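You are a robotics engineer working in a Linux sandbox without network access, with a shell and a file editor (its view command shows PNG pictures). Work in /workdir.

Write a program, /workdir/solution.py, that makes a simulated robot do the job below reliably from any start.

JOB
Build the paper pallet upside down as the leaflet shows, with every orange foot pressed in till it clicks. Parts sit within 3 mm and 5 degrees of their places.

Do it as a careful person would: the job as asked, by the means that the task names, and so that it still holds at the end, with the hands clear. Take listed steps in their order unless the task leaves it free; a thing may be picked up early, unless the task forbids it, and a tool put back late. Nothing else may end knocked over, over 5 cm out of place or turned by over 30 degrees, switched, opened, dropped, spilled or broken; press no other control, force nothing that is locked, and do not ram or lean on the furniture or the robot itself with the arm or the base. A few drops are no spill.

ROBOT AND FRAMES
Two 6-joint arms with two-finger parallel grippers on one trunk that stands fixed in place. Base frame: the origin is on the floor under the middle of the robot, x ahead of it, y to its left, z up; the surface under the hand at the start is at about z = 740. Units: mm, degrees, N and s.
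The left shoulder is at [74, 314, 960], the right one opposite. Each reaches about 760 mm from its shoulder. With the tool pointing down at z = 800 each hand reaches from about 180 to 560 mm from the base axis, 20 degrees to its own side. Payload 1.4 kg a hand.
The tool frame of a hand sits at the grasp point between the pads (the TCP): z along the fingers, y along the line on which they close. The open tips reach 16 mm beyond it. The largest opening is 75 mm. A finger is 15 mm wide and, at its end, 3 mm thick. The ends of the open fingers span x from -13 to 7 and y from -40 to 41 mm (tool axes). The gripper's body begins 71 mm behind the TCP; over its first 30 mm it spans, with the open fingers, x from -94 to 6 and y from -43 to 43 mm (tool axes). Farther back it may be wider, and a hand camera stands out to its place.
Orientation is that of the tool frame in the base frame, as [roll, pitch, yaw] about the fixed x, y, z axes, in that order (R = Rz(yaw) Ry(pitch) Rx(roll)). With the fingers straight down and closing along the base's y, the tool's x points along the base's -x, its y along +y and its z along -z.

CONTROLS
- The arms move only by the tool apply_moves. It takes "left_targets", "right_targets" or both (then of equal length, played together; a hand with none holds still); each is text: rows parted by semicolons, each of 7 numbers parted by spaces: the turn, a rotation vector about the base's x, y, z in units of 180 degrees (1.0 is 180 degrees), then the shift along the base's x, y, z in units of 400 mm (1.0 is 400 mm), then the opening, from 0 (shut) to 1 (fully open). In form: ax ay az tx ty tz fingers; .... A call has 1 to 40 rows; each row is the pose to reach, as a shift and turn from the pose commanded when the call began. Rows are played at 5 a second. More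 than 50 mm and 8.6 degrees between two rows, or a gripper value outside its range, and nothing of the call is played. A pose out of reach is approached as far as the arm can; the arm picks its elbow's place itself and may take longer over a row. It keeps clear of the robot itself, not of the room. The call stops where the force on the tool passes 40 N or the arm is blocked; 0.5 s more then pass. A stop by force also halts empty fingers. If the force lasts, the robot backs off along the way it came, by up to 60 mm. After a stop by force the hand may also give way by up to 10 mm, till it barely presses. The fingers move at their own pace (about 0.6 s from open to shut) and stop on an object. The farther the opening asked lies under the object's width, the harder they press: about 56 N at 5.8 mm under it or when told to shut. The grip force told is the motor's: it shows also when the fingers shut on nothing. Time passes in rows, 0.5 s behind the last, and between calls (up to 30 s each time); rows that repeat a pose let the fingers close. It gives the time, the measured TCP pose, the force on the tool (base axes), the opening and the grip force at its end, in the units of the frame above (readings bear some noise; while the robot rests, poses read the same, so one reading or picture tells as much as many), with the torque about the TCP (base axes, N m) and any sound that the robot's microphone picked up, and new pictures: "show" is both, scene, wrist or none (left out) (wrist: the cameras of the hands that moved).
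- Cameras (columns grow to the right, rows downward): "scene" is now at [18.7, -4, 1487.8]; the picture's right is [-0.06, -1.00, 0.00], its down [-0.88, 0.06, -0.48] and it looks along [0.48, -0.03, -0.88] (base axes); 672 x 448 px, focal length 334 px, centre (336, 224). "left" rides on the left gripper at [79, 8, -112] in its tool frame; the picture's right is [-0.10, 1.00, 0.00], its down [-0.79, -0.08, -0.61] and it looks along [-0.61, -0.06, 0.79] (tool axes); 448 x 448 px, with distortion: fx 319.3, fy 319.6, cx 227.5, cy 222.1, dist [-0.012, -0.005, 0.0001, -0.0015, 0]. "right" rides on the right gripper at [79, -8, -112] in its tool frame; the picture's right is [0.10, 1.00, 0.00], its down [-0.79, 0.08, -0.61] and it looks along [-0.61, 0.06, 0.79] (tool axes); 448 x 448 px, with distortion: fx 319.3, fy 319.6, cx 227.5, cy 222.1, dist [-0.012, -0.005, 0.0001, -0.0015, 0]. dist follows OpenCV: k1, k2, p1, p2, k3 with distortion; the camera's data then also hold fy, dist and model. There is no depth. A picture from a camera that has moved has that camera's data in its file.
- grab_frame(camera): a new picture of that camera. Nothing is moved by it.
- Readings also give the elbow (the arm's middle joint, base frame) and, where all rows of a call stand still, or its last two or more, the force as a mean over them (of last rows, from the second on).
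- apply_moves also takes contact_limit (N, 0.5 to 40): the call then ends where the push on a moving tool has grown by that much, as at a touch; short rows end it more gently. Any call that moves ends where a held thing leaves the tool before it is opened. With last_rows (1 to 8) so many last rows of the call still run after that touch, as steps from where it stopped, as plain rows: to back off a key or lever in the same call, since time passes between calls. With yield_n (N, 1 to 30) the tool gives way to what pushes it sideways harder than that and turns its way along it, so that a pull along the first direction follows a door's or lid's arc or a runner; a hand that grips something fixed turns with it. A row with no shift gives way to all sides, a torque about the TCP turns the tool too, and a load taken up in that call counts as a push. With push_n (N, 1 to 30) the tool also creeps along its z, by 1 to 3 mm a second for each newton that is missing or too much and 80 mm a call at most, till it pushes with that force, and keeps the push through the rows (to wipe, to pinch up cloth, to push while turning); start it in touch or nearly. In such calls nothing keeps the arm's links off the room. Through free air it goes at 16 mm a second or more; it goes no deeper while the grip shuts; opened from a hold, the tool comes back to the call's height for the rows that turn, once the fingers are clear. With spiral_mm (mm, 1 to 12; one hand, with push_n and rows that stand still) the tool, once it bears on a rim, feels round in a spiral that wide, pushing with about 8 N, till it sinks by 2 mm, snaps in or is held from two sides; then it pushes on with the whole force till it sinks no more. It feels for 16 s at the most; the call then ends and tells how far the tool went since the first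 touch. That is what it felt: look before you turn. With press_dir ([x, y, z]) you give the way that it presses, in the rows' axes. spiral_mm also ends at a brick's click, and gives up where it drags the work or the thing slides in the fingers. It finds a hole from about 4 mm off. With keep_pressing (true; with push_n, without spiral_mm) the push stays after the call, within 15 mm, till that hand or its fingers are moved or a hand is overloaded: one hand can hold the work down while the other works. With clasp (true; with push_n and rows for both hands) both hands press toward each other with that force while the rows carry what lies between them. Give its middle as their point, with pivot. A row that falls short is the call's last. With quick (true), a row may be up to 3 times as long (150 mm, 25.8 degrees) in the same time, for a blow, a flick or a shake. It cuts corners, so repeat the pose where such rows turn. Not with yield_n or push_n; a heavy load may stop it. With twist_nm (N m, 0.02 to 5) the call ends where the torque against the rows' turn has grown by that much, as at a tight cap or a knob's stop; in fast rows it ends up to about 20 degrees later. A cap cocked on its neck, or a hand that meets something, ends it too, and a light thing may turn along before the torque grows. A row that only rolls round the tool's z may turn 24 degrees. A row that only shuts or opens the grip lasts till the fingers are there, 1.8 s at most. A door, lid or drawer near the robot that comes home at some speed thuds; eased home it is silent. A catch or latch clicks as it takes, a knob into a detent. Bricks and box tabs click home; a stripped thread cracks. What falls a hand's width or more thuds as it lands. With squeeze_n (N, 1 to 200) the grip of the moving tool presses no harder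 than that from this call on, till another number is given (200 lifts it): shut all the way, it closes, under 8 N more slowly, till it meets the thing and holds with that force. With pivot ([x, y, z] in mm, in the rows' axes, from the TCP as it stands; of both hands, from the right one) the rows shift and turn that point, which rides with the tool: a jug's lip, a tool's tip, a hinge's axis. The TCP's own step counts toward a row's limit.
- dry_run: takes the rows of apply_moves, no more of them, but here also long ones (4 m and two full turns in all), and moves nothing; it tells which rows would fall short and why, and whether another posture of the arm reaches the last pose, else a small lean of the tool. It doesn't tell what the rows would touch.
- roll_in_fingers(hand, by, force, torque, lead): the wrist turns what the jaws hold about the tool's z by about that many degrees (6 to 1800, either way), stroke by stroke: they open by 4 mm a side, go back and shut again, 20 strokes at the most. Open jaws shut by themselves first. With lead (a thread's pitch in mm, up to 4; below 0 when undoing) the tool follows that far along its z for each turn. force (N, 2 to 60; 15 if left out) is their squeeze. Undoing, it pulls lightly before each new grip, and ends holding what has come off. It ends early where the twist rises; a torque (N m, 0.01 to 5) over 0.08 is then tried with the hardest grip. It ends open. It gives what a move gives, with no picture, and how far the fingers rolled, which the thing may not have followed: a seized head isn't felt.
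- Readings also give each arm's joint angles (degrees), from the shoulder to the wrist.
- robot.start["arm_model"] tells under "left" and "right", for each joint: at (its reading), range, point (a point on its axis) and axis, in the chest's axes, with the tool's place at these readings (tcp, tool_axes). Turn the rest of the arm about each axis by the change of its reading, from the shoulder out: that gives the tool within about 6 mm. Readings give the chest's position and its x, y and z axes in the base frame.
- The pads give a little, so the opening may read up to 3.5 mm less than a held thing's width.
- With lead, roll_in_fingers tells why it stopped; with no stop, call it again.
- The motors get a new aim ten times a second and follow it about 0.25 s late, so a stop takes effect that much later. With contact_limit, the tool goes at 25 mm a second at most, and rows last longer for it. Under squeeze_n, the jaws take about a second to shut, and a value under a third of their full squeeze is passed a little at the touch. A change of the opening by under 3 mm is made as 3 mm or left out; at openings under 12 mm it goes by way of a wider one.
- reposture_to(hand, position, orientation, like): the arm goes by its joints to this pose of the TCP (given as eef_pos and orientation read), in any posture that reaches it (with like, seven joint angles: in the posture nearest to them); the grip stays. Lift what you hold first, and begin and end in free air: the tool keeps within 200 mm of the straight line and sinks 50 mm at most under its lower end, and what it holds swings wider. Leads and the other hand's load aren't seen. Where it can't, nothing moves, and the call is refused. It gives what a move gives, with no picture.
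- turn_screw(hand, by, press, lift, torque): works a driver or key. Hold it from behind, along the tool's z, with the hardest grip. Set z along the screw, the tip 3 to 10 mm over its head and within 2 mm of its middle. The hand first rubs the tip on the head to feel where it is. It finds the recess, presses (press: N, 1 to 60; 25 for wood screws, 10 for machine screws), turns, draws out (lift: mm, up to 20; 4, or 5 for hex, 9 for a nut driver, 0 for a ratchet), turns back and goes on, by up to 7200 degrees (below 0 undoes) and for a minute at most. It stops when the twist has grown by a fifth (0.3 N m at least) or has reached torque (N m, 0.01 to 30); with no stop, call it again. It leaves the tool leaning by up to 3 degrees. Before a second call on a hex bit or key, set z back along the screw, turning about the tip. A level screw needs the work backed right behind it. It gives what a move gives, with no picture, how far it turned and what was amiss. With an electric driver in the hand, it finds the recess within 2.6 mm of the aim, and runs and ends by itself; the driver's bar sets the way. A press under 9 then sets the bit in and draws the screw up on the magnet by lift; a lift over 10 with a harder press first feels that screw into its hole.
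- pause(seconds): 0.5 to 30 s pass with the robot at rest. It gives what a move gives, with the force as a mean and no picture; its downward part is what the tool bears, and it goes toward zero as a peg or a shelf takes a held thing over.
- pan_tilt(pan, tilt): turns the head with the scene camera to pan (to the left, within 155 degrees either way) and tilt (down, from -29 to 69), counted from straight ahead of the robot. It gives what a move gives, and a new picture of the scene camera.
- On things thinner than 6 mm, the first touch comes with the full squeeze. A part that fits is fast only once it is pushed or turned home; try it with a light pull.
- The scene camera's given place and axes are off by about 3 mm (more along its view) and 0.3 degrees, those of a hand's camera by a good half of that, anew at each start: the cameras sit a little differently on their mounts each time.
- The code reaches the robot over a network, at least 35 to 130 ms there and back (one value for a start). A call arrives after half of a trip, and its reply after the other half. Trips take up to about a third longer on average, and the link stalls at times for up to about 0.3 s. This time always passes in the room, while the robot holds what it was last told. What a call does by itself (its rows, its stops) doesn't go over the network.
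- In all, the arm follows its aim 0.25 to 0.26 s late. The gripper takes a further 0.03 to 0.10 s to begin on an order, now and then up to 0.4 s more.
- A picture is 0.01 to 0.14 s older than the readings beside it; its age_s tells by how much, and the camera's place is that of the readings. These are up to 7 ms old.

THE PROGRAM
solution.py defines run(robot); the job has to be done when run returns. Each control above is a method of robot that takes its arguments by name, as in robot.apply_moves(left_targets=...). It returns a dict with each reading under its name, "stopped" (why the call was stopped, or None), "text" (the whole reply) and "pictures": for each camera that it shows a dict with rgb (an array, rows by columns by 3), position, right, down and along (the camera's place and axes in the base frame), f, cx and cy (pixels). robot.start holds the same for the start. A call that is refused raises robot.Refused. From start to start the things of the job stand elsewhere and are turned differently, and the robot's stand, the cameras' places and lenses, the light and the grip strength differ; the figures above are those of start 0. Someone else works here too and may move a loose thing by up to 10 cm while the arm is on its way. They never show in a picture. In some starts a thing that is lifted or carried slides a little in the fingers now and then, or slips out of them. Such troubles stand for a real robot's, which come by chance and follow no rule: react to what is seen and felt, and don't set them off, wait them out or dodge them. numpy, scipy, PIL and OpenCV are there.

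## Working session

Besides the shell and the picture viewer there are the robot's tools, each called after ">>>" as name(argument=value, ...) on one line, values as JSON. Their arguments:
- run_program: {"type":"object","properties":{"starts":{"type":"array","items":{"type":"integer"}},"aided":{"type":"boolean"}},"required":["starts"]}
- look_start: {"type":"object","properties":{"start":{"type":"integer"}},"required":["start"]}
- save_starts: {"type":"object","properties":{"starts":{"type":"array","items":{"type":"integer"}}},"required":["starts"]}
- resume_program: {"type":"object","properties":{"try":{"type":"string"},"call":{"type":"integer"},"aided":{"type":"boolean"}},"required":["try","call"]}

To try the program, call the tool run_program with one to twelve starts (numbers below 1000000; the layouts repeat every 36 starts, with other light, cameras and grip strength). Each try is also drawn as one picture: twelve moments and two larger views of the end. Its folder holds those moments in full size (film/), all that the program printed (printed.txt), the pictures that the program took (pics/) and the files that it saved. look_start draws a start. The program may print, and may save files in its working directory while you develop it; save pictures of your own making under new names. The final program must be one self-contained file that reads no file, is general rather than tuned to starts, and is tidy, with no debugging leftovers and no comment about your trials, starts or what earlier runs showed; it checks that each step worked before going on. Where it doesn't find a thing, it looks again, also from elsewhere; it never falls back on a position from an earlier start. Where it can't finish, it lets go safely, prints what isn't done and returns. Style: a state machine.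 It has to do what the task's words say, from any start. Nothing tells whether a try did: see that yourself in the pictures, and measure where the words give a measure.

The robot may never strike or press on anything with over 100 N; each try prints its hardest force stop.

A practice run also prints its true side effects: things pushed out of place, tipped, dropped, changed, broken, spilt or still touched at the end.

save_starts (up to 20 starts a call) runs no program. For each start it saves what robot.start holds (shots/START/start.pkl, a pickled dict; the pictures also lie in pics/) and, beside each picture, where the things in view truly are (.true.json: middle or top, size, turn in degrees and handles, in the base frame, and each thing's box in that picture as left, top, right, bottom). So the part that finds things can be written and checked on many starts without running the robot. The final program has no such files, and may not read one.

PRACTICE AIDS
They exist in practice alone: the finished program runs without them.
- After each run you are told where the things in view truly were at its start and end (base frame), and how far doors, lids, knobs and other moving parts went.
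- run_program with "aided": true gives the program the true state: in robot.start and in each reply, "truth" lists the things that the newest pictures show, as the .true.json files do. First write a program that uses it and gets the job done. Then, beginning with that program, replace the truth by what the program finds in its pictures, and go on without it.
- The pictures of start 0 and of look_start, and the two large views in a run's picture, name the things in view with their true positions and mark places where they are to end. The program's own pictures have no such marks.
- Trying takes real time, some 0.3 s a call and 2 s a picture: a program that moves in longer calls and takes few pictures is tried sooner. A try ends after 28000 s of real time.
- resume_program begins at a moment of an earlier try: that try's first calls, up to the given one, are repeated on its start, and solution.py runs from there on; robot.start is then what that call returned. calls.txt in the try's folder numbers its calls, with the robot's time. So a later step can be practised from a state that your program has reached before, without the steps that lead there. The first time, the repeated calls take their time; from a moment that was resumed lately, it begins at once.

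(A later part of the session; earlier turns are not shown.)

```bash
cd /workdir && cat src/h_planner.py
```

```text
# ---------------------------------------------------------------- planning

RELAY_COST, RAKE_COST = 0.9, 0.6
ROLLING_RADIUS, EASY_REACH = 204.0, 570.0
MOST_DECK_SHIFT, MOST_DECK_TURN = 41.0, 18.0
GYRATIONS = {"deck": 190.0, "runner": 130.0}
RAKE_TURNS = np.array([rot_z(yaw) @ rot_y(-lean) @ DOWN @ rot_z(roll)
                       for yaw in (-20, 0, 20) for lean in range(22, 77, 6) for roll in range(-90, 91, 30)])


def dragged(board, point, by):
    """The deck or a runner as it lies once one of its points has been drawn along."""
    lever = np.cross(UP, point - board.place) / GYRATIONS[board.kind]
    shift = np.linalg.solve(np.eye(3) + np.outer(lever, lever), by)
    return Part(board.kind, nudged(board.at, np.r_[shift, 0, 0, math.degrees(lever @ shift / GYRATIONS[board.kind])]))


class Planner:
    """Chooses the next transfer: straight to a slot, by way of a free spot, or to get at a part."""

    def __init__(self, arms, world):
        self.arms, self.world = arms, world
        self.fetched = []

    def nearest_arm(self, place):
        return min(self.arms, key=lambda arm: np.linalg.norm(place - arm_base(arm.side)))

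    def stand(self, part, things, cost=0.0, grasps=None):
        obstacles = [thing for thing in things if thing is not part] + ROBOT_BODY
        return Stand(part, self.arms, grasps or GRASPS[part.kind], obstacles, cost)

    def target(self, slot, things):
        """The stand in a slot. A foot is held so that the camera sees its end and the hole."""
        stand = self.stand(Part(slot.kind, slot.release), things)
        if slot.kind == "foot":
            stand.costs += [0.04 * max(grasp.lean + 6, 0) if -57 < grasp.lean < 15 else np.inf
                            for _, grasp in stand.options]
        return stand

    def free_spots(self, things, room):
        """Spots of the table with this much room round them, the roomiest of each patch, with their room."""
        spots = []
        for corner in [np.array([x, y, TABLE]) for x in (300, 440, 580) for y in range(-600, 601, 150)]:
            patch = level_grid(corner, 70, 14).reshape(-1, 3)
            gaps = np.min([thing.distance(patch + 15 * UP) for thing in things + ROBOT_BODY], axis=0)
            gaps = np.minimum(gaps, depth_inside(self.world.outline, patch) - 30)
            best = (np.minimum(gaps, room + 40) - 0.05 * np.linalg.norm(patch - corner, axis=1)).argmax()
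            if gaps[best] > room:
                spots.append((patch[best], gaps[best]))
        return spots

    def relays(self, kind):
        """Stands on the deck in which the part is upright and can be taken afresh, also by the other arm."""
        deck, things = self.world.deck, self.world.things
        lanes = [(a + b) / 2 for a, b in zip(COLUMNS, COLUMNS[1:])]
        parts = [Part(kind, deck.at @ pose((x, y, DECK_HALF[2] + RESTS[kind][0][1]), rot_z(90)))
                 for x in lanes for y in ((0,) if kind == "runner" else (-90, 0, 90))]
        others = [thing for thing in things if thing is not deck]
        return [self.stand(part, things, RELAY_COST + 0.3 * (kind == "foot")) for part in parts
                if clearance(raised(part.at, 15)[None], part_balls(part), others)[0] > 12]

    def route(self, parts, slots):
        """The cost and the first transfer of the best route from one of these parts to one of these slots."""
        things = self.world.things
        if slots[0].kind == "runner" and parts:
            base = arm_base(self.nearest_arm(np.mean([part.place for part in self.world.loose("runner")], axis=0)).side)
            slots = [max(slots, key=lambda slot: np.linalg.norm(slot.at[:3, 3] - base))]
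        targets = [self.target(slot, [thing for thing in things if [thing] != parts]) for slot in slots]
        sources = [self.stand(part, things, part.failures) for part in parts]
        sources = [source for source in sources if np.isfinite(source.costs).any()]
        cost, first = cheapest_route(sources, [], targets)
        if sources and cost > 2 * RELAY_COST + 1:
            cost, first = cheapest_route(sources, self.relays(slots[0].kind), targets)
        if first:
            first.slot = next((slot for slot in slots if np.allclose(slot.release, first.goal)), None)
        return cost, first

    def placement(self, part, arm, grasp, take, spots, others):
        """The transfer that sets the part, held at this tool pose, down on the handiest of these spots."""
        across = unit(take[:3, 1] - part.axis * (take[:3, 1] @ part.axis))
        level = np.array([np.cross(across, part.axis), across, part.axis]) @ part.at[:3, :3]
        rests = [(sense * tilt, height) for tilt, height in RESTS[part.kind][:2]
                 for sense in ((1, -1) if tilt else (1,))]
        rests += [(180, CORE_HALF)] * (part.kind == "core")
        rests = [pose(height * UP, rot_y(tilt) @ level) for tilt, height in rests]
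        rests.append(shifted(nearest_pose(part, part.at_rest(0)), -part.place * [1, 1, 0]))
        goals = np.array([pose(spot, rot_z(turn)) @ rest
                          for spot, _ in spots for rest in rests for turn in range(0, 360, 20)])
        puts, out = goals @ inverse(part.at) @ take, (goals[:, :3, 3] - arm_base(arm.side))[:, :2]
        costs = np.repeat([math.exp((48 - gap) / 20) for _, gap in spots], len(goals) // len(spots))
        costs += ((np.linalg.norm(out, axis=1) - 400) / 130) ** 2
        costs += 0.4 * (1 + (unit(out) * goals[:, :2, 2]).sum(axis=1))
        lying = np.abs(goals[:, 2, 2]) < 0.5
        costs += {"core": 3.0 * lying, "foot": 1.5 * ~lying, "runner": 0}[part.kind]
        costs += 0.5 * reach_costs(arm, puts, grasp.opening, others + ROBOT_BODY)
        for best in np.argsort(costs)[:np.isfinite(costs).sum()]:
            goal, balls = goals[best][None], part_balls(part)
            if clearance(raised(goal, 2 - clearance(goal, balls, [])[0]), balls, others)[0] > 0:
                return Transfer(part, arm, grasp, take, puts[best], costs[best], goals[best])
        return None

    def spots_for(self, part, others):
        return self.free_spots(others, 60 if part.kind == "runner" else 48)

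    def set_aside(self, hand, grasp):
        """The transfer that frees a hand of what it holds, or None."""
        part = Part(hand.held.kind, hand.tool @ hand.hold)
        others = [thing for thing in self.world.things if thing is not hand.held]
        spots = self.spots_for(part, others)
        return self.placement(part, hand, grasp, hand.tool, spots, others) if spots else None

    def fetch(self, part, things, away_from=None):
        """The transfer that sets the part down where it is easy to take, or None."""
        others = [thing for thing in things if thing is not part]
        stand = Stand(part, self.arms, AWKWARD_GRASPS[part.kind], things + ROBOT_BODY)
        spots = [(spot, gap) for spot, gap in self.spots_for(part, others)
                 if away_from is None or np.linalg.norm(spot - away_from) > 200]
        best, order = None, np.argsort(stand.costs)
        for option in np.r_[order[:6], order[6:120:8]] if spots else ():
            if stand.costs[option] + 0.3 < (best.cost if best else np.inf):
                transfer = self.placement(part, *stand.options[option], stand.tools[option], spots, others)
                if transfer:
                    transfer.cost += stand.costs[option]
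                    best = transfer if best is None or transfer.cost < best.cost else best
        slide = self.runner_pull if part.kind == "runner" else self.rake
        slide = slide(part, others) if away_from is None and not (best and best.cost < 2.2) else None
        return min(filter(None, (best, slide)), key=lambda transfer: transfer.cost, default=None)

    def rake_ways(self, part, home, others):
        """Costs, directions and lengths of the best clear ways home; a lying foot rolls round in a circle."""
        lengths, ways = np.arange(15, 226, 15), []
        if part.kind == "foot" and abs(part.axis[2]) < 0.8:
            apex, angles = pose(part.place - ROLLING_RADIUS * part.axis), np.degrees(lengths / ROLLING_RADIUS)
            tracks = [(unit(sense * np.cross(UP, part.axis) + 0.3 * unit(home)), 0.0,
                       [apex @ pose(turn=rot_z(sense * angle)) @ inverse(apex) @ part.at for angle in angles])
                      for sense in (-1, 1)]
        else:
            tracks = [(way, 3 * (way @ part.axis) ** 2, [shifted(part.at, length * way) for length in lengths[:6]])
                      for way in [rot_z(angle) @ unit(home) for angle in range(-48, 49, 12)]]
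        for way, cost, poses in tracks:
            gaps = clearance(raised(poses, 8), part_balls(part), others)
            clear = np.cumprod(gaps > min(gaps[0], 2) - 1).sum()
            left = part.place + home - np.array(poses)[:clear, :3, 3]
            gains = np.linalg.norm(home) - np.linalg.norm(left[:, :2], axis=1)
            if clear >= 3 and gains.max() > 15:
                slow = 0.08 * max(40 - gains[:6].max(), 0) + 0.5 * max(3 - gains[0], 0)
                ways.append((cost + 30 / gains.max() + slow, way, lengths[clear - 1]))
        return sorted(ways, key=lambda way: way[0])[:2]

    def rake(self, part, others):
        """The stroke of the shut fingers, over a far part or in a core's bore, that draws it nearer; or None."""
        arm = self.nearest_arm(part.place)
        home = (arm_base(arm.side) - part.place) * [1, 1, 0]
        if np.linalg.norm(home) < 600:
            return None
        upright, balls, best = abs(part.axis[2]) > 0.8, hand_balls(arm.side, 0), None
        top = part.place + UP * (part.bounds()[1][2] - part.place[2] if upright else SOLIDS[part.kind][0][0][0])
        by_bore = upright and part.kind == "core"
        hooks = np.array([(-short, 8, 1.5 + short / 8) for short in (0, 4, 8)] if by_bore else
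                         [(behind, depth, 25 / behind - depth / 30)
                          for behind in (32, 40, 48, 56) for depth in (3, 10, 17)])
        turns = rot_z(heading(-home)) @ RAKE_TURNS
        for way_cost, way, length in self.rake_ways(part, home, others):
            tips = np.array([pose(top - behind * way - depth * UP, turn)
                             for behind, depth, _ in hooks for turn in turns])
            tools, (behind, depth, costs) = tips @ pose(-FINGER_END * UP), np.repeat(hooks, len(turns), axis=0).T
            costs = RAKE_COST + costs + way_cost + 0.35 * reach_costs(arm, tools, 0, others + ROBOT_BODY)
            options = np.argsort(costs)[:np.isfinite(costs).sum()]
            if len(options) and not by_bore:
                options = options[clearance(tools[options], balls, [part]) > -2]
            for option in options[:60]:
                stroke = 60 if by_bore else min(length + 15, 2 * behind[option])
                twist = np.r_[stroke * way - (21 - depth[option]) * UP, 12 * np.cross(unit(home), UP)]
                path = np.array([nudged(tips[option], share * twist) for share in np.linspace(0, 1, 13)])
                path = path @ pose(-FINGER_END * UP)
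                askew = 0 if upright else (first_touch(path, balls, part) - part.place) @ part.axis
                cost = costs[option] + max(askew * (part.axis @ unit(home)), 0) / 12
                if (cost < (best.cost if best else np.inf) and clearance(path[3::3], balls, others).min() > 1
                        and not arm.calibration.overreach(path).any()):
                    goal = shifted(part.at, 0.6 * stroke * way)
                    best = Transfer(part, arm, STROKE, tools[option], path[-1], cost, goal)
        return best

    def ways_to_fetch(self, part):
        """Costs and transfers that bring a part within easy reach, or clear a neighbour out of its way."""
        things, fetch = self.world.things, self.fetch(part, self.world.things)
        again = 2.5 * self.fetched.count(part) + part.failures
        ways = [(fetch.cost + again, fetch)] if fetch else []
        if not fetch or fetch.cost + again > 4:
            others = [other for other in self.world.loose() if 0 < np.linalg.norm(other.place - part.place) < 230]
            for other in sorted(others, key=lambda other: np.linalg.norm(other.place - part.place))[:3]:
                fetch = self.fetch(other, things, part.place)
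                if fetch:
                    freed = self.fetch(part, [thing for thing in things if thing is not other])
                    own = 0.5 * fetch.cost + 2.5 * self.fetched.count(other) + other.failures
                    ways.append((own + again + (freed.cost if freed else 12), fetch))
        return ways

    def walled_in(self):
        """The loose feet that would be much harder to take once cores and runners stand on the deck."""
        world = self.world
        fixed = [thing for thing in world.things if thing.kind not in STEPS] + ROBOT_BODY
        built = [Part(slot.kind, slot.at) for slot in world.slots]

        def cost(foot, obstacles):
            return min(Stand(foot, self.arms, AWKWARD_GRASPS["foot"], obstacles + [foot]).costs.min(), 20)

        near = [foot for foot in world.loose("foot")
                if world.deck.distance(foot.place) < 130 and foot not in self.fetched]
        return [foot for foot in near if cost(foot, fixed + built) > max(cost(foot, fixed) + 0.7, 1.8)]

    def in_the_way(self, slots):
        """The loose parts that lie where the parts of these slots have to go."""
        points = np.vstack([carry(raised(slot.at, up), part_balls(slot)[:, :3]) for slot in slots for up in (0, 30)])
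        room = 12 if slots[0].kind == "runner" else 28
        return [part for part in self.world.loose() if part.distance(points).min() < room]

    def next_transfer(self, slots):
        """What to move next so that one of these slots gets filled, or None."""
        fixed = [thing for thing in self.world.things if thing not in self.world.loose()]
        slots = [slot for slot in slots if np.isfinite(self.target(slot, fixed).costs).any()]
        if not slots:
            return None
        ways = [] if self.world.seated() else [way for foot in self.walled_in() for way in self.ways_to_fetch(foot)]
        ways = [way for way in ways if way[0] < 10]
        if not ways:
            parts = self.in_the_way(slots)[:1] or self.world.loose(slots[0].kind)
            ways = [self.route([part for part in parts if part.kind == slots[0].kind], slots)]
            if ways[0][0] > 6.5:
                ways += [(cost + 3.5, fetch) for part in parts for cost, fetch in self.ways_to_fetch(part)]
        cost, best = min(ways, key=lambda way: way[0])
        return best if np.isfinite(cost) else None

    def hardest_slot(self, deck, enough=20.0):
        """The cost of the hardest slot with the deck lying so, up to enough; far out, the arm also presses weakly."""
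        fixed = [deck] + [thing for thing in self.world.things if thing.kind == "leaflet"]
        slots, worst = pallet_slots(deck), 0.0
        for number in np.argsort([-slot.out for slot in slots]):
            worst = max(worst, (slots[number].out - EASY_REACH) / 20)
            if worst < enough:
                built = [Part(slot.kind, slot.at) for slot in slots[:number]]
                worst = max(worst, self.target(slots[number], fixed + built).costs.min())
        return min(worst, enough)

    def best_pull(self, board, holes, lengths, judge, least):
        """The pull with the shut fingers in a hole of a board that the judge rates best, if below least; else None."""
        others, best = [thing for thing in self.world.things if thing is not board] + ROBOT_BODY, None
        for x, y in holes:
            hole = Part("foot", board.at @ pose((x, y, -FOOT_HALF - 3)))
            hooks = [(arm, np.vstack([grasp.tools(hole, arm.side) for grasp in HOOKS[board.kind]]))
                     for arm in self.arms]
            hooks = [(arm, tools, reach_costs(arm, tools, 0, others)) for arm, tools in hooks]
            hooks = [hook for hook in hooks if np.isfinite(hook[2]).any()]
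            for way, length in itertools.product(SPINS[::2, :3, 0], lengths) if hooks else ():
                moved = dragged(board, hole.place, length * way)
                if depth_inside(self.world.outline, carry(moved.at, np.c_[holes, np.zeros(len(holes))])).min() < 10:
                    continue
                cost = 0.004 * length + judge(moved, least - 0.004 * length)
                for arm, tools, costs in hooks if cost < least else ():
                    costs = cost + 0.03 * (costs + reach_costs(arm, shifted(tools, (length + 25) * way), 0, others))
                    if costs.min() < least:
                        least, hook = costs.min(), tools[costs.argmin()]
                        best = Transfer(board, arm, HOOK, hook, shifted(hook, length * way), least, moved.at)
        return best

    def deck_pull(self):
        """If a slot is hardly within reach, the short pull at the deck that helps most, or what clears its way."""
        world = self.world
        others = [thing for thing in world.things if thing is not world.deck] + ROBOT_BODY

        def judge(deck, enough):
            change = twist_between(world.deck_found, deck.at)
            met = [other for other in others if deck.gap_to(other) < (15 if other.kind == "runner" else 3)]
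            if (np.linalg.norm(change[:3]) > MOST_DECK_SHIFT or abs(change[5]) > MOST_DECK_TURN
                    or 0.3 * len(met) > enough or any(other.kind not in STEPS for other in met)):
                return np.inf
            return 0.3 * len(met) + self.hardest_slot(deck, enough - 0.3 * len(met))

        least = self.hardest_slot(world.deck) - 0.4
        pull = self.best_pull(world.deck, HOLES, (40, 30, 20, 10), judge, least) if least > 1.5 else None
        if pull is None:
            return None
        met = [part for part in world.loose() if part.failures < 2 and Part("deck", pull.goal).gap_to(part) < 3]
        clearing = self.fetch(met[0], world.things, world.deck.place) if met else None
        return clearing or pull

    def runner_pull(self, runner, others):
        """The pull that draws a runner to where the fingers can grip it, or else at least nearer; or None."""
        base = arm_base(self.nearest_arm(runner.place).side)

        def judge(moved, _):
            gaps = clearance(raised([runner.at, moved.at], 8), part_balls(runner), others)
            if gaps[1] < min(gaps[0], 2) - 3:
                return np.inf
            before, after = (np.linalg.norm((at[:3, 3] - base)[:2]) for at in (runner.at, moved.at))
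            nearer = 11 - (before - after) / 25 if before > max(after + 15, EASY_REACH) else np.inf
            return min(2 * RAKE_COST + self.stand(moved, others).costs.min(), nearer)

        return self.best_pull(runner, [(-HOLE_OUT, 0), (HOLE_OUT, 0)], (100, 70, 45), judge, 12.0)

    def press(self, slot):
        """The arm and the tool pose with which to press a foot, with the wrist as near above it as can be; or None."""
        stand = self.stand(slot.part, self.world.things, grasps=PRESSES)
        wrists = np.array([arm_chain(arm.side, arm.calibration.joints(tool))[1][2]
                           for (arm, _), tool in zip(stand.options, stand.tools)])
        costs = stand.costs + ((wrists - slot.part.place)[:, :2] ** 2).sum(axis=1) / 55 ** 2
        option = costs.argmin()
        return (stand.options[option][0], stand.tools[option]) if np.isfinite(costs[option]) else None
```

```bash
cd /workdir && cat src/i_hand.py
```

```text
# -------------------------------------------------------------------- hand

PARKED = np.array([-75.0, 0, 95, 85, 90, -30])
SQUEEZE = 25.0
CARRY_HEIGHT = TABLE + 165  # A runner that tips in the fingers still passes over the cores.
TIP_CREEP = 7.0  # The fingertips creep outward by so much as they bear on a foot.
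SINKING = ((10, 20), (20, 15))  # How far a foot is led down, and how high above its release it may then still be.
WIDE = (10, 6, 4, 3, 2, 2)
SWEEP = [(330, 0, 0), (480, 40, 15), (590, 150, 35), (600, 380, 35),
         (500, 580, 25), (420, 300, 5), (270, 560, 0), (250, 250, -10)]


class Entry:
    """How a kind of part goes in: tipped about its end, so that one edge catches, then slid home and set upright.

    Each step is: how far along the way the end is, how high its lowest edge, the share of the lean, the push in N.
    """

    def __init__(self, end, lean, within, steps):
        self.end, self.lean, self.within, self.steps, self.start = pose(end * UP), lean, within, steps, steps[0][0]

    def pose(self, level, way, along, height, lean=1.0):
        """The pose of the part's end: so far along the way, with its lowest edge so high."""
        edge = CORE_RADIUS * abs(math.sin(math.radians(lean * self.lean))) * np.linalg.norm(way)
        return nudged(level @ self.end, np.r_[along * way + (height + edge) * UP, lean * self.lean * np.cross(UP, way)])


ENTRIES = {
    "core": Entry(-CORE_HALF, 12, 2.2, [(-2.5, -3, 1, 0), (1.5, -3, 1, 0), (0, -3, 0, 0)]),
    "runner": Entry(-RUNNER_HALF[2], 8, 1.2, [(1.2, 0, 1, 0), (1.2, 0, 1, 0.7), (-1, -1, 1, 1),
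                                              (0, -4, -0.25, 1.5), (0, -4, 0, 2.5)]),
    "foot": Entry(-FOOT_HALF, 0, 1.4, [(0, FIRST_TOUCH["foot"] - 12, 0, 0)]),
}


class Hand(Arm):
    """An arm with its camera and the part that it holds."""

    def __init__(self, link, side, world):
        super().__init__(link, side)
        self.world = world
        self.held = self.hold = self.sight = None

    @property
    def obstacles(self):
        return [thing for thing in self.world.things if thing is not self.held] + ROBOT_BODY

    def view(self):
        """A picture from the hand with the gripper masked, and the camera's pose on the tool."""
        view, tool = self.link.view(self.side), self.tool
        mount = inverse(self.read_pose()) @ view.camera
        view.camera = tool @ mount
        finger = [(x, y, z) for z, back, front, inner, outer in finger_rows(self.width)
                  for x in (back, front + 1) for y in (inner - 2, outer + 2)]
        finger += [(x, self.width / 2 + y, FINGER_END + 2) for x in (-7, 7) for y in (-2, 5)]
        body = [(x, y, z) for x in (-96, 8) for y in (-62, 62) for z in (-62, -90)]
        for solid in (finger, np.array(finger) * [1, -1, 1], body):
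            paint(view.free, view.pixels(carry(tool, solid)), 0)
        return view, mount

    def follow_held(self, view):
        """Fits the held part's pose between the fingers, then masks it."""
        part, tool = self.held, self.tool
        axes = np.kron(np.eye(2), tool[:3, :3].T)
        part.at = tool @ self.hold
        end_on = part.kind == "foot" and angle_between(part.axis, view.eye - part.place) < 12
        spreads = ([1.5, 2, 1.5, 0.7, 1.5, 0.7],
                   [10 if part.kind == "runner" else 6, 2, 6] + ([0.7] * 3 if end_on else [3, 10, 3]))
        freedoms = [Freedom([part], tool[:3, 3], axes * np.c_[spread]) for spread in spreads]
        swung = not best_fit(view, part, freedoms, self.obstacles) and self.seek_swung(view, freedoms[1].twists.T)
        self.hold = inverse(tool) @ part.at
        if swung:
            raise Mishap("a %s has swung round between the fingers" % part.kind)
        view.free[widened(view.covered_by(part), 2) > 0] = 0

    def seek_swung(self, view, spreads):
        """Tries whether the held part has swung far round the line between the pads; tells whether it has."""
        part, pads, best = self.held, self.tool @ pose(PAD), (12, None)
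        for angle in [sense * angle for angle in range(24, 121, 8) for sense in (-1, 1)]:
            guess = Part(part.kind, pads @ pose(turn=rot_y(angle)) @ inverse(pads) @ part.at)
            fit = Fit(view, [guess], [Freedom([guess], pads[:3, 3], spreads / 2)], self.obstacles).refine(WIDE)
            if fit.share(guess) > 0.7:
                say("      swing", angle, fit.count(guess), fit.share(guess), angle_between(guess.axis, part.axis))  #DEV
                best = max(best, (fit.count(guess) * fit.share(guess), guess.at), key=lambda match: match[0])
        if best[1] is not None:
            part.at = best[1]
        return best[1] is not None

    def fit_surroundings(self, view, loaded):
        """Fits the camera and the things near it, leaving out parts that don't match; also tells if most did."""
        world, tool = self.world, self.tool
        doubt = self.calibration.doubt(self.q, self.way) + loaded * np.diag([1.5, 1.5, 2.5, 0.3, 0.3, 0.3]) ** 2
        camera = Freedom(None, tool[:3, 3], np.linalg.cholesky(doubt).T)
        parts = [part for part in world.parts
                 if part is not self.held and np.linalg.norm(part.place - tool[:3, 3]) < 300]
        screens = [thing for thing in self.obstacles if thing not in [world.deck] + parts]
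        expected = 0
        for attempt in range(3):
            riders = [part for part in parts if part in world.seated()]
            freedoms = [Freedom.level([world.deck] + riders, 2, 0.5)] * world.jolted
            freedoms += [Freedom.level([part], *((0.7, 0.3) if part in riders else (3, 3))) for part in parts]
            fit = Fit(view, [world.deck] + parts, [camera] + freedoms, screens)
            (fit.search() if np.trace(doubt[:3, :3]) > 60 else fit).refine(WIDE)
            if riders and self.held and self.held.kind == "runner":
                self.check_rim(fit, min(riders, key=lambda part: np.linalg.norm(part.place - view.eye)))
            expected = max(expected, fit.shown.sum())
            wrong = [part for part, shown in zip(parts, fit.shown[1:]) if shown > 3 and fit.count(part) < 0.55 * shown]
            if not wrong or attempt == 2:
                break
            fit.undo()
            parts, screens = [part for part in parts if part not in wrong], screens + wrong
        return fit, not fit.contradicts(world.deck) and (expected < 25 or fit.matched.sum() > 0.35 * expected)

    def check_rim(self, fit, core):
        """Through a held runner's hole, one edge of a core's rim may pass for the other: tries a rim's width off."""
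        if core.kind != "core" or core.distance(fit.view.eye) > 110 or fit.count(core) < 2 or fit.share(core) > 0.7:
            return
        first = fit.amounts
        step = np.linalg.solve(fit.freedoms[0].twists, np.r_[(CORE_RADIUS - CORE_BORE) * self.held.at[:3, 0], 0, 0, 0])
        for sense in (-1, 1, 0):
            fit.apply(first + sense * np.pad(step, (0, len(first) - 6)))
            if fit.refine().share(core) > 0.8:
                break
        say("   rim", sense, fit.count(core), fit.share(core))  #DEV

    def look(self, loaded=False):
        """Learns from a picture where the tool and the things round it truly are; looks twice if it makes no sense."""
        world, deck_before, trust = self.world, self.world.deck.at, self.calibration.P.copy()
        for last in (False, True):
            view, mount = self.view()
            if self.held:
                self.follow_held(view)
            fit, plausible = self.fit_surroundings(view, loaded)
            note("look", view, fit)  #DEV
            say("   look" + " IMPLAUSIBLE" * (not plausible), " ".join("%s%d/%d" % (p.kind[0], m, s) for p, m, s in zip(fit.parts, fit.matched, fit.shown) if s), twist_between(self.tool, view.camera @ inverse(mount)))  #DEV
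            if plausible or last:
                break
            fit.undo()
            self.calibration.distrust()
            self.link.call("pause", seconds=0.5)
        vague = last and fit.matched.sum() < 50
        if vague or fit.contradicts(world.deck):
            fit.undo()
            self.calibration.P = trust
        if fit.contradicts(world.deck):
            raise Mishap("the deck is not where it was")
        seen, self.sight = view.camera @ inverse(mount), fit
        for part in world.seated():
            if part not in fit.parts:
                part.at = world.deck.at @ inverse(deck_before) @ part.at
        if not loaded and not vague:
            self.calibration.learn(self.q, self.way, seen, fit.covariance(fit.freedoms[0]))
        if self.held:
            self.held.at = seen @ self.hold

    def match(self, part):
        """The share of a part's edges that the last picture bears out."""
        guess, others = Part(part.kind, part.at), [thing for thing in self.obstacles if thing is not part]
        return Fit(self.sight.view, [guess], [Freedom.level([guess], 1.5, 1.5)], others).refine((4, 3, 2)).share(guess)

    def inspect(self, part):
        """Fits a part to the last picture, allowing that it is raised or tilted; tells whether it is there."""
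        tilt, slot = 2 if part.kind == "runner" else 6, self.world.slot_at(part)
        best = (0.0, part.at)
        for at in [part.at] + ([nearest_pose(part, at) for at in slot.guesses()] if slot else []):
            part.at = at
            freedoms = [Freedom.level([part], 1.5, 0.7, 0.5), Freedom.level([part], 3, 2, 4, tilt),
                        Freedom.level([part], 7, 4, 5, 2 * tilt)]
            share = best_fit(self.sight.view, part, freedoms[part.kind == "runner":], self.obstacles)
            best = (share, part.at) if share > best[0] + 0.07 else best
            if best[0] > 0.75:
                break
        part.at = best[1]
        return best[0] > (0.8 if slot and slot.kind == "core" and slot.shows(self.sight.view) else 0.6)

    def inspect_propped(self, part):
        """Tries whether a part lies on or against others; tells whether it was found so."""
        best = (0.6, None)
        for at in part.propped():
            guess = Part(part.kind, at)
            fit = Fit(self.sight.view, [guess], [Freedom.level([guess], 5, 4, 7, 8)],
                      [thing for thing in self.world.things if thing is not part]).refine(WIDE)
            if fit.count(guess) > 25 and guess.bottom > TABLE - 6:
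                best = max(best, (fit.share(guess), guess.at), key=lambda match: match[0])
        say("   propped", best[0], best[1] is not None and twist_between(part.at, best[1]))  #DEV
        if best[1] is not None:
            part.at, part.seen_from = best[1], None
        return best[1] is not None

    def find(self, part):
        """Makes sure where a loose part lies; one that is not there is forgotten."""
        self.look()
        world, slot = self.world, self.world.slot_at(part)
        if not slot:
            if part in self.sight.parts and self.sight.share(part) > 0.7:
                return
            others = [thing for thing in world.things if thing is not part]
            survey = Survey(self.sight.view, world.outline)
            evidence = survey.evidence(part.kind, others)
            found, quality = survey.likeliest(part.kind, evidence, world.ground(part.place), others)
            say("   refound", quality, found and (found.place, found.axis))  #DEV
            if quality > 0.72:
                part.at = nearest_pose(part, found.at)
                return
        if not self.inspect(part) and not self.inspect_propped(part):
            world.forget(part)
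            world.doubted.append(part.place)
            if slot:
                slot.seen_empty = True
            raise Mishap("a %s is not where it was" % part.kind)

    def sweep(self):
        """Looks over this side of the table from above for the missing parts, till one is found."""
        world, known = self.world, len(self.world.parts)
        for x, y, lean in SWEEP:
            if len(world.parts) > known:
                break
            place = np.array([x, y * SIDES[self.side], TABLE + 200])
            tool = pose(place, rot_z(heading(place - arm_base(self.side))) @ rot_y(-lean) @ DOWN)
            if np.isfinite(reach_costs(self, tool[None], self.opening, self.obstacles)[0]):
                self.travel(tool)
                self.look()
                world.seek_parts(Survey(self.sight.view, world.outline))
        self.park()

    def travel(self, goal):
        """Goes to a tool pose by the lowest way that keeps clear of all things."""
        balls = hand_balls(self.side, max(self.width, self.opening))
        if self.held:
            load = part_balls(self.held)
            balls = np.vstack([balls, np.c_[carry(self.hold, load[:, :3]), load[:, 3]]])
        start, ways = self.tool, []
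        lowest = CARRY_HEIGHT if self.held and self.held.kind == "runner" else min(start[2, 3], goal[2, 3])
        for level in lowest + np.arange(0, 301, 30):
            first, last = (raised(end, max(0.0, level - end[2, 3])) for end in (start, goal))
            rise, sink = self.line(start, first, 25), self.line(last, goal, 20)
            over = self.calibration.joints(last)
            across = list(np.linspace(rise[-1], over, 24))
            path = np.clip([self.q] + rise + across + sink, JOINT_LOW + 2, JOINT_HIGH - 2)
            tools = np.array([self.calibration.tool(q) for q in path])
            gaps = clearance(tools, balls, self.obstacles)
            run = np.r_[0, np.cumsum(np.linalg.norm(np.diff(tools[:, :3, 3], axis=0), axis=1))]
            wanted = np.minimum(22, np.minimum(gaps[0] + 0.15 * run, gaps[-1] + 0.15 * (run[-1] - run)))
            corners = np.vstack([path[1:len(rise) + 3], path[[-len(sink) - 1]], path[-len(sink) - 1:]])
            ways.append(((gaps - wanted).min(), corners))
            if ways[-1][0] > -2:
                break
        lack, path = max(ways, key=lambda way: way[0])
        if lack < -2: say("   tight way", round(lack, 1))  #DEV
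        if lack < -18:
            raise Mishap("the %s arm finds no clear way" % self.side)
        self.follow(path, rest=2)

    def park(self):
        if np.abs(self.q - PARKED).max() > 5:
            self.travel(self.calibration.tool(PARKED))
        if self.held:
            self.held.at = self.tool @ self.hold

    def approach(self, goal, within):
        """Goes in to a pose, and once more with most of its miss taken off if it comes to rest too far from it."""
        start = self.tool
        self.glide(goal, 6, free=False)
        miss = goal[:3, 3] - self.tool[:3, 3]
        say("   approach", miss)  #DEV
        if np.linalg.norm(miss) > within:
            self.glide(nudged(goal, 0.6 * twist_between(goal, start)), 8, free=False)
            self.glide(shifted(goal, np.clip(0.65 * miss, -6, 6)), 6, free=False)
            say("   again", goal[:3, 3] - self.tool[:3, 3])  #DEV

    def take(self, transfer):
        """Grips and lifts the part that has just been found."""
        part, grasp = transfer.part, transfer.grasp
        grip = inverse(transfer.origin) @ transfer.take
        goal, change = part.at @ grip, twist_between(transfer.origin, part.at)
        way_in = np.array([goal, backed_off(goal, 0.35)])
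        gap = clearance(way_in, hand_balls(self.side, self.opening), self.obstacles).min()
        say("   found", change, "gap", round(gap, 1))  #DEV
        beyond = np.linalg.norm(self.calibration.overreach(goal))
        if np.linalg.norm(change[:3]) > 20 or np.linalg.norm(change[3:]) > 15 or gap < -3 or beyond > 6:
            raise Mishap("a %s lies otherwise than planned" % part.kind)
        before = self.match(part)
        self.glide(backed_off(goal, 0.35))
        self.look()
        if self.match(part) < 0.7 * before:
            raise Mishap("a %s is gone from before the fingers" % part.kind)
        self.approach(part.at @ grip, 3.0)
        self.grip(0, 6, squeeze_n=SQUEEZE)
        say("   gripped", self.width)  #DEV
        if not grasp.width - 7 < self.width < grasp.width + 5 + abs(grasp.skew) / 3:
            self.let_go(grasp.opening)
            raise Mishap("the fingers missed a %s" % part.kind)
        self.held, self.hold = part, inverse(self.tool) @ part.at
        self.hold = nudged(self.hold, np.r_[0, -self.hold[1, 3], 0, 0, 0, 0] * (not grasp.skew))
        self.lift()
        self.look()

    def lift(self):
        """Lifts the held part; a lying one is first drawn out from under any runner that overhangs it."""
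        part, out = self.held, self.tool
        points, lying = np.vstack(part.hulls()), abs(part.axis[2]) < 0.6
        roofs = [roof for roof in self.world.seated()
                 if lying and roof.kind == "runner" and roof.place[2] > part.place[2] + 15]
        shifts = np.array([length * way for length in range(0, 61, 10) for way in SPINS[::2, :3, 0]])
        free = [all(roof.distance((points + by) * [1, 1, 0] + roof.place * UP).min() > 2 for roof in roofs)
                for by in shifts]
        if any(free) and not free[0]:
            tools = np.array([shifted(out, by + 3 * UP) for by in shifts[free]])
            gaps = clearance(tools, hand_balls(self.side, self.width), self.world.seated())
            out = tools[(np.linalg.norm(shifts[free], axis=1) - 5 * np.minimum(gaps, 3)).argmin()]
            say("   drawn out", (out - self.tool)[:3, 3])  #DEV
            self.glide(out, 5, free=False)
        self.glide(raised(out, 70))

    def let_go(self, opening):
        self.held = None
        self.grip(opening)
        self.glide(backed_off(self.tool))

    def unload(self):
        """As a last resort, lowers what is held over the deck till it touches, and lets go."""
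        place = self.world.deck.place + [-60, 80 * SIDES[self.side], 200]
        with suppress(Mishap):
            self.travel(pose(place, rot_z(heading(place - arm_base(self.side))) @ rot_y(-15) @ DOWN))
            drop = Part(self.held.kind, self.tool @ self.hold).bottom - self.world.ground(place)[2]
            self.play(self.line(self.tool, raised(self.tool, -drop), 5), contact_limit=12)
        self.let_go(72)

    def check_room(self, goal):
        """Makes sure that the hand, as it now holds its part, can bring it to this pose."""
        tool = goal @ inverse(self.hold)
        gap = clearance(tool[None], hand_balls(self.side, self.width), self.obstacles)[0]
        say("   room", round(gap, 1), np.linalg.norm(self.calibration.overreach(tool)))  #DEV
        if gap < -5 or np.linalg.norm(self.calibration.overreach(tool)) > 8:
            raise Mishap("a %s lies awkwardly in the fingers" % self.held.kind)

    def set_down(self, goal, put, opening):
        """Puts the held part down on a level surface, much as planned."""
        part = self.held
        self.travel(raised(put, 45))
        self.look()
        rest = Part(part.kind, put @ self.hold)
        if abs(goal[2, 2]) > 0.9:
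            rest.at = nearest_pose(rest, goal)
        floor = Part(part.kind, goal).bottom
        rest.at = raised(rest.at, floor - rest.bottom)
        self.check_room(rest.at)
        for sink in (3, 8):
            self.glide(raised(rest.at, -sink) @ inverse(self.hold), 5, free=False)
            self.look(loaded=True)
            say("   down", twist_between(rest.at, part.at), round(part.bottom - floor, 1))  #DEV
            if part.bottom < floor + 3:
                break
        part.at = part.at_rest(floor)
        self.let_go(opening)

    def way_in(self, slot):
        """The direction in which the held part can best be tipped over its slot; zero if in none."""
        level, entry = nearest_pose(self.held, slot.aim), ENTRIES[slot.kind]
        ways = [sense * level[:3, 1] for sense in (-1, 1)] if slot.kind == "runner" else SPINS[::2, :3, 0]
        tools = np.array([entry.pose(level, way, 0, 0) for way in ways]) @ inverse(self.hold @ entry.end)
        costs = reach_costs(self, tools, self.width, self.obstacles)
        return ways[costs.argmin()] if entry.lean and np.isfinite(costs.min()) else np.zeros(3)

    def seat(self, slot, put):
        """Brings the held part into its slot, trying again with each miss taken off; tells whether it is in."""
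        part, entry, touch = self.held, ENTRIES[slot.kind], FIRST_TOUCH[slot.kind]
        self.travel(raised(put, touch + 45))
        self.look()
        way, offset, misses, tries = self.way_in(slot), np.zeros(6), 0, 0
        say("   way", way, way @ self.tool[:3, :3])  #DEV
        for attempt in range(20):
            level = slot.trial(part, tries)
            self.check_room(level)
            command = nudged(entry.pose(level, way, entry.start, touch + 4), offset) @ inverse(self.hold @ entry.end)
            joints = self.calibration.joints(command)
            self.descend(command, 16)
            self.look()
            level, grip = slot.trial(part, tries), inverse(self.hold @ entry.end)
            miss = twist_between(entry.pose(level, way, entry.start, touch + 4), part.at @ entry.end)
            error = twist_between(self.calibration.tool(joints) @ inverse(grip), part.at @ entry.end)
            offset += (-error - offset) * (0.7 if attempt else 1) * [1, 1, 1, 0, 0, slot.kind == "runner"]
            off = np.linalg.norm(miss[:2]) + HOLE_OUT * abs(math.radians(miss[5])) * (slot.kind == "runner")
            say("   hover", attempt, "miss", miss, "error", error, self.force)  #DEV
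            compare(self, part)  #DEV
            if error[2] > 16:
                return False
            misses += 1
            if off > entry.within * (0.8 + 0.2 * misses):
                continue
            steps = entry.steps if way.any() else entry.steps[-1:]
            poses = [entry.pose(level, way, *step[:3]) @ grip for step in steps]
            poses = [shifted(at, miss[:3] * [1, 1, 0] * (step[0] == steps[0][0])) for at, step in zip(poses, steps)]
            self.bear_along(poses, [step[3] for step in steps])
            self.world.jolted, misses, tries = True, 0, tries + 1
            self.look(loaded=True)
            say("   peck", attempt, twist_between(nearest_pose(part, slot.aim), part.at), slot.heights(part), self.force)  #DEV
            compare(self, part)  #DEV
            height = slot.heights(part).max()
            caught = height < touch - (3.5 if slot.kind == "runner" else 6)
            if caught and (slot.kind != "foot" or self.sink(poses[-1], height)):
                return True
            if tries > 6:
                break
        return False

    def sink(self, aim, height):
        """Lowers a foot from this height to its release; gives up if it jams, as it would lever its runner off."""
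        release = self.tool[2, 3] - height
        for down, highest in SINKING:
            self.glide(raised(aim, -down), 6, free=False)
            say("   sunk", down, round(self.tool[2, 3] - release, 1))  #DEV
            if self.tool[2, 3] - release > highest:
                return False
        return True

    def press(self, slot, tool):
        """Presses a foot with the shut fingers, harder and harder till it clicks or the fingers slide."""
        touch = inverse(slot.part.at) @ tool
        self.opening = 0
        self.travel(backed_off(tool, 0.6))
        self.look()
        say("   foot match", self.match(slot.part), slot.shows(self.sight.view))  #DEV
        if not slot.alarms and self.match(slot.part) < 0.35:
            slot.alarms, slot.seen_empty = 1, True
            self.world.forget(slot.part)
            raise Mishap("a foot is not to be seen in its hole")
        middle = slot.part.at @ touch
        tool = shifted(middle, TIP_CREEP * unit((arm_base(self.side) - slot.part.place) * [1, 1, 0]))
        self.glide(raised(tool, 22))
        self.approach(raised(tool, 7), 3.5)
        self.glide(raised(self.tool, -10), 3, free=False)
        light, clicks, enough = self.aim, self.link.clicks, 25 if slot.clicked else 34
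        with suppress(Mishap):  # The arm stops by itself where it can press no harder.
            for force in range(12, 37, 2 + 2 * slot.presses):
                self.play([light + self.bearing(force)] * 2)
                say("   force", force, self.force, (self.tool - middle)[:3, 3])  #DEV
                off = (self.tool - middle)[:3, 3]
                slot.firm = np.linalg.norm(off[:2]) < 14.5 and off[2] > -13
                if self.link.clicks > clicks or not slot.firm or np.linalg.norm(self.force) > enough:
                    break
        self.glide(raised(self.tool, 25), 8, free=False)
        self.glide(backed_off(tool, 0.6))
        slot.clicked |= self.link.clicks > clicks

    def rake(self, transfer):
        """Strokes the part that has just been found toward the robot."""
        moved = transfer.part.place - transfer.origin[:3, 3]
        if np.linalg.norm(moved) > 20:
            raise Mishap("a %s lies otherwise than planned" % transfer.part.kind)
        self.glide(raised(shifted(transfer.take, moved), 25))
        self.look()
        moved = transfer.part.place - transfer.origin[:3, 3]
        self.glide(raised(shifted(transfer.take, moved), -3), 4, free=False)
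        say("   hooked", transfer.take[:3, 3] + moved - self.tool[:3, 3], self.force)  #DEV
        self.link.view(self.side)  #DEV
        self.glide(shifted(transfer.put, moved), 4, free=False)
        say("   raked", transfer.put[:3, 3] + moved - self.tool[:3, 3], self.force)  #DEV
        self.link.view(self.side)  #DEV
        self.glide(raised(self.tool, 70))

    def pull(self, transfer):
        """Draws a board along with the shut fingers in one of its holes, making up for what the wrist yields."""
        board, hook = transfer.part, inverse(transfer.origin) @ transfer.take
        self.opening = 0
        self.travel(raised(board.at @ hook, 70))
        self.look()
        hook, by = board.at @ hook, (transfer.put - transfer.take)[:3, 3]
        if np.linalg.norm((hook - transfer.take)[:3, 3]) > 20:
            raise Mishap("a %s lies otherwise than planned" % board.kind)
        self.glide(raised(hook, 35))
        self.approach(raised(hook, 20), 3.0)
        self.glide(hook, 5, free=False)
        way = unit(by)
        goal, extra = shifted(hook, by + (RECESS_RADIUS - 5) * way), 0.0
        for _ in range(3):
            self.glide(shifted(goal, extra * way), 4, free=False)
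            short = (goal - self.tool)[:3, 3] @ way
            say("   pulled", short, goal[:3, 3] - self.tool[:3, 3], self.force)  #DEV
            if short < 4:
                break
            extra = min(extra + short, 30)
        self.glide(shifted(self.tool, -8 * way), 4, free=False)
        self.glide(raised(self.tool, 80))
```

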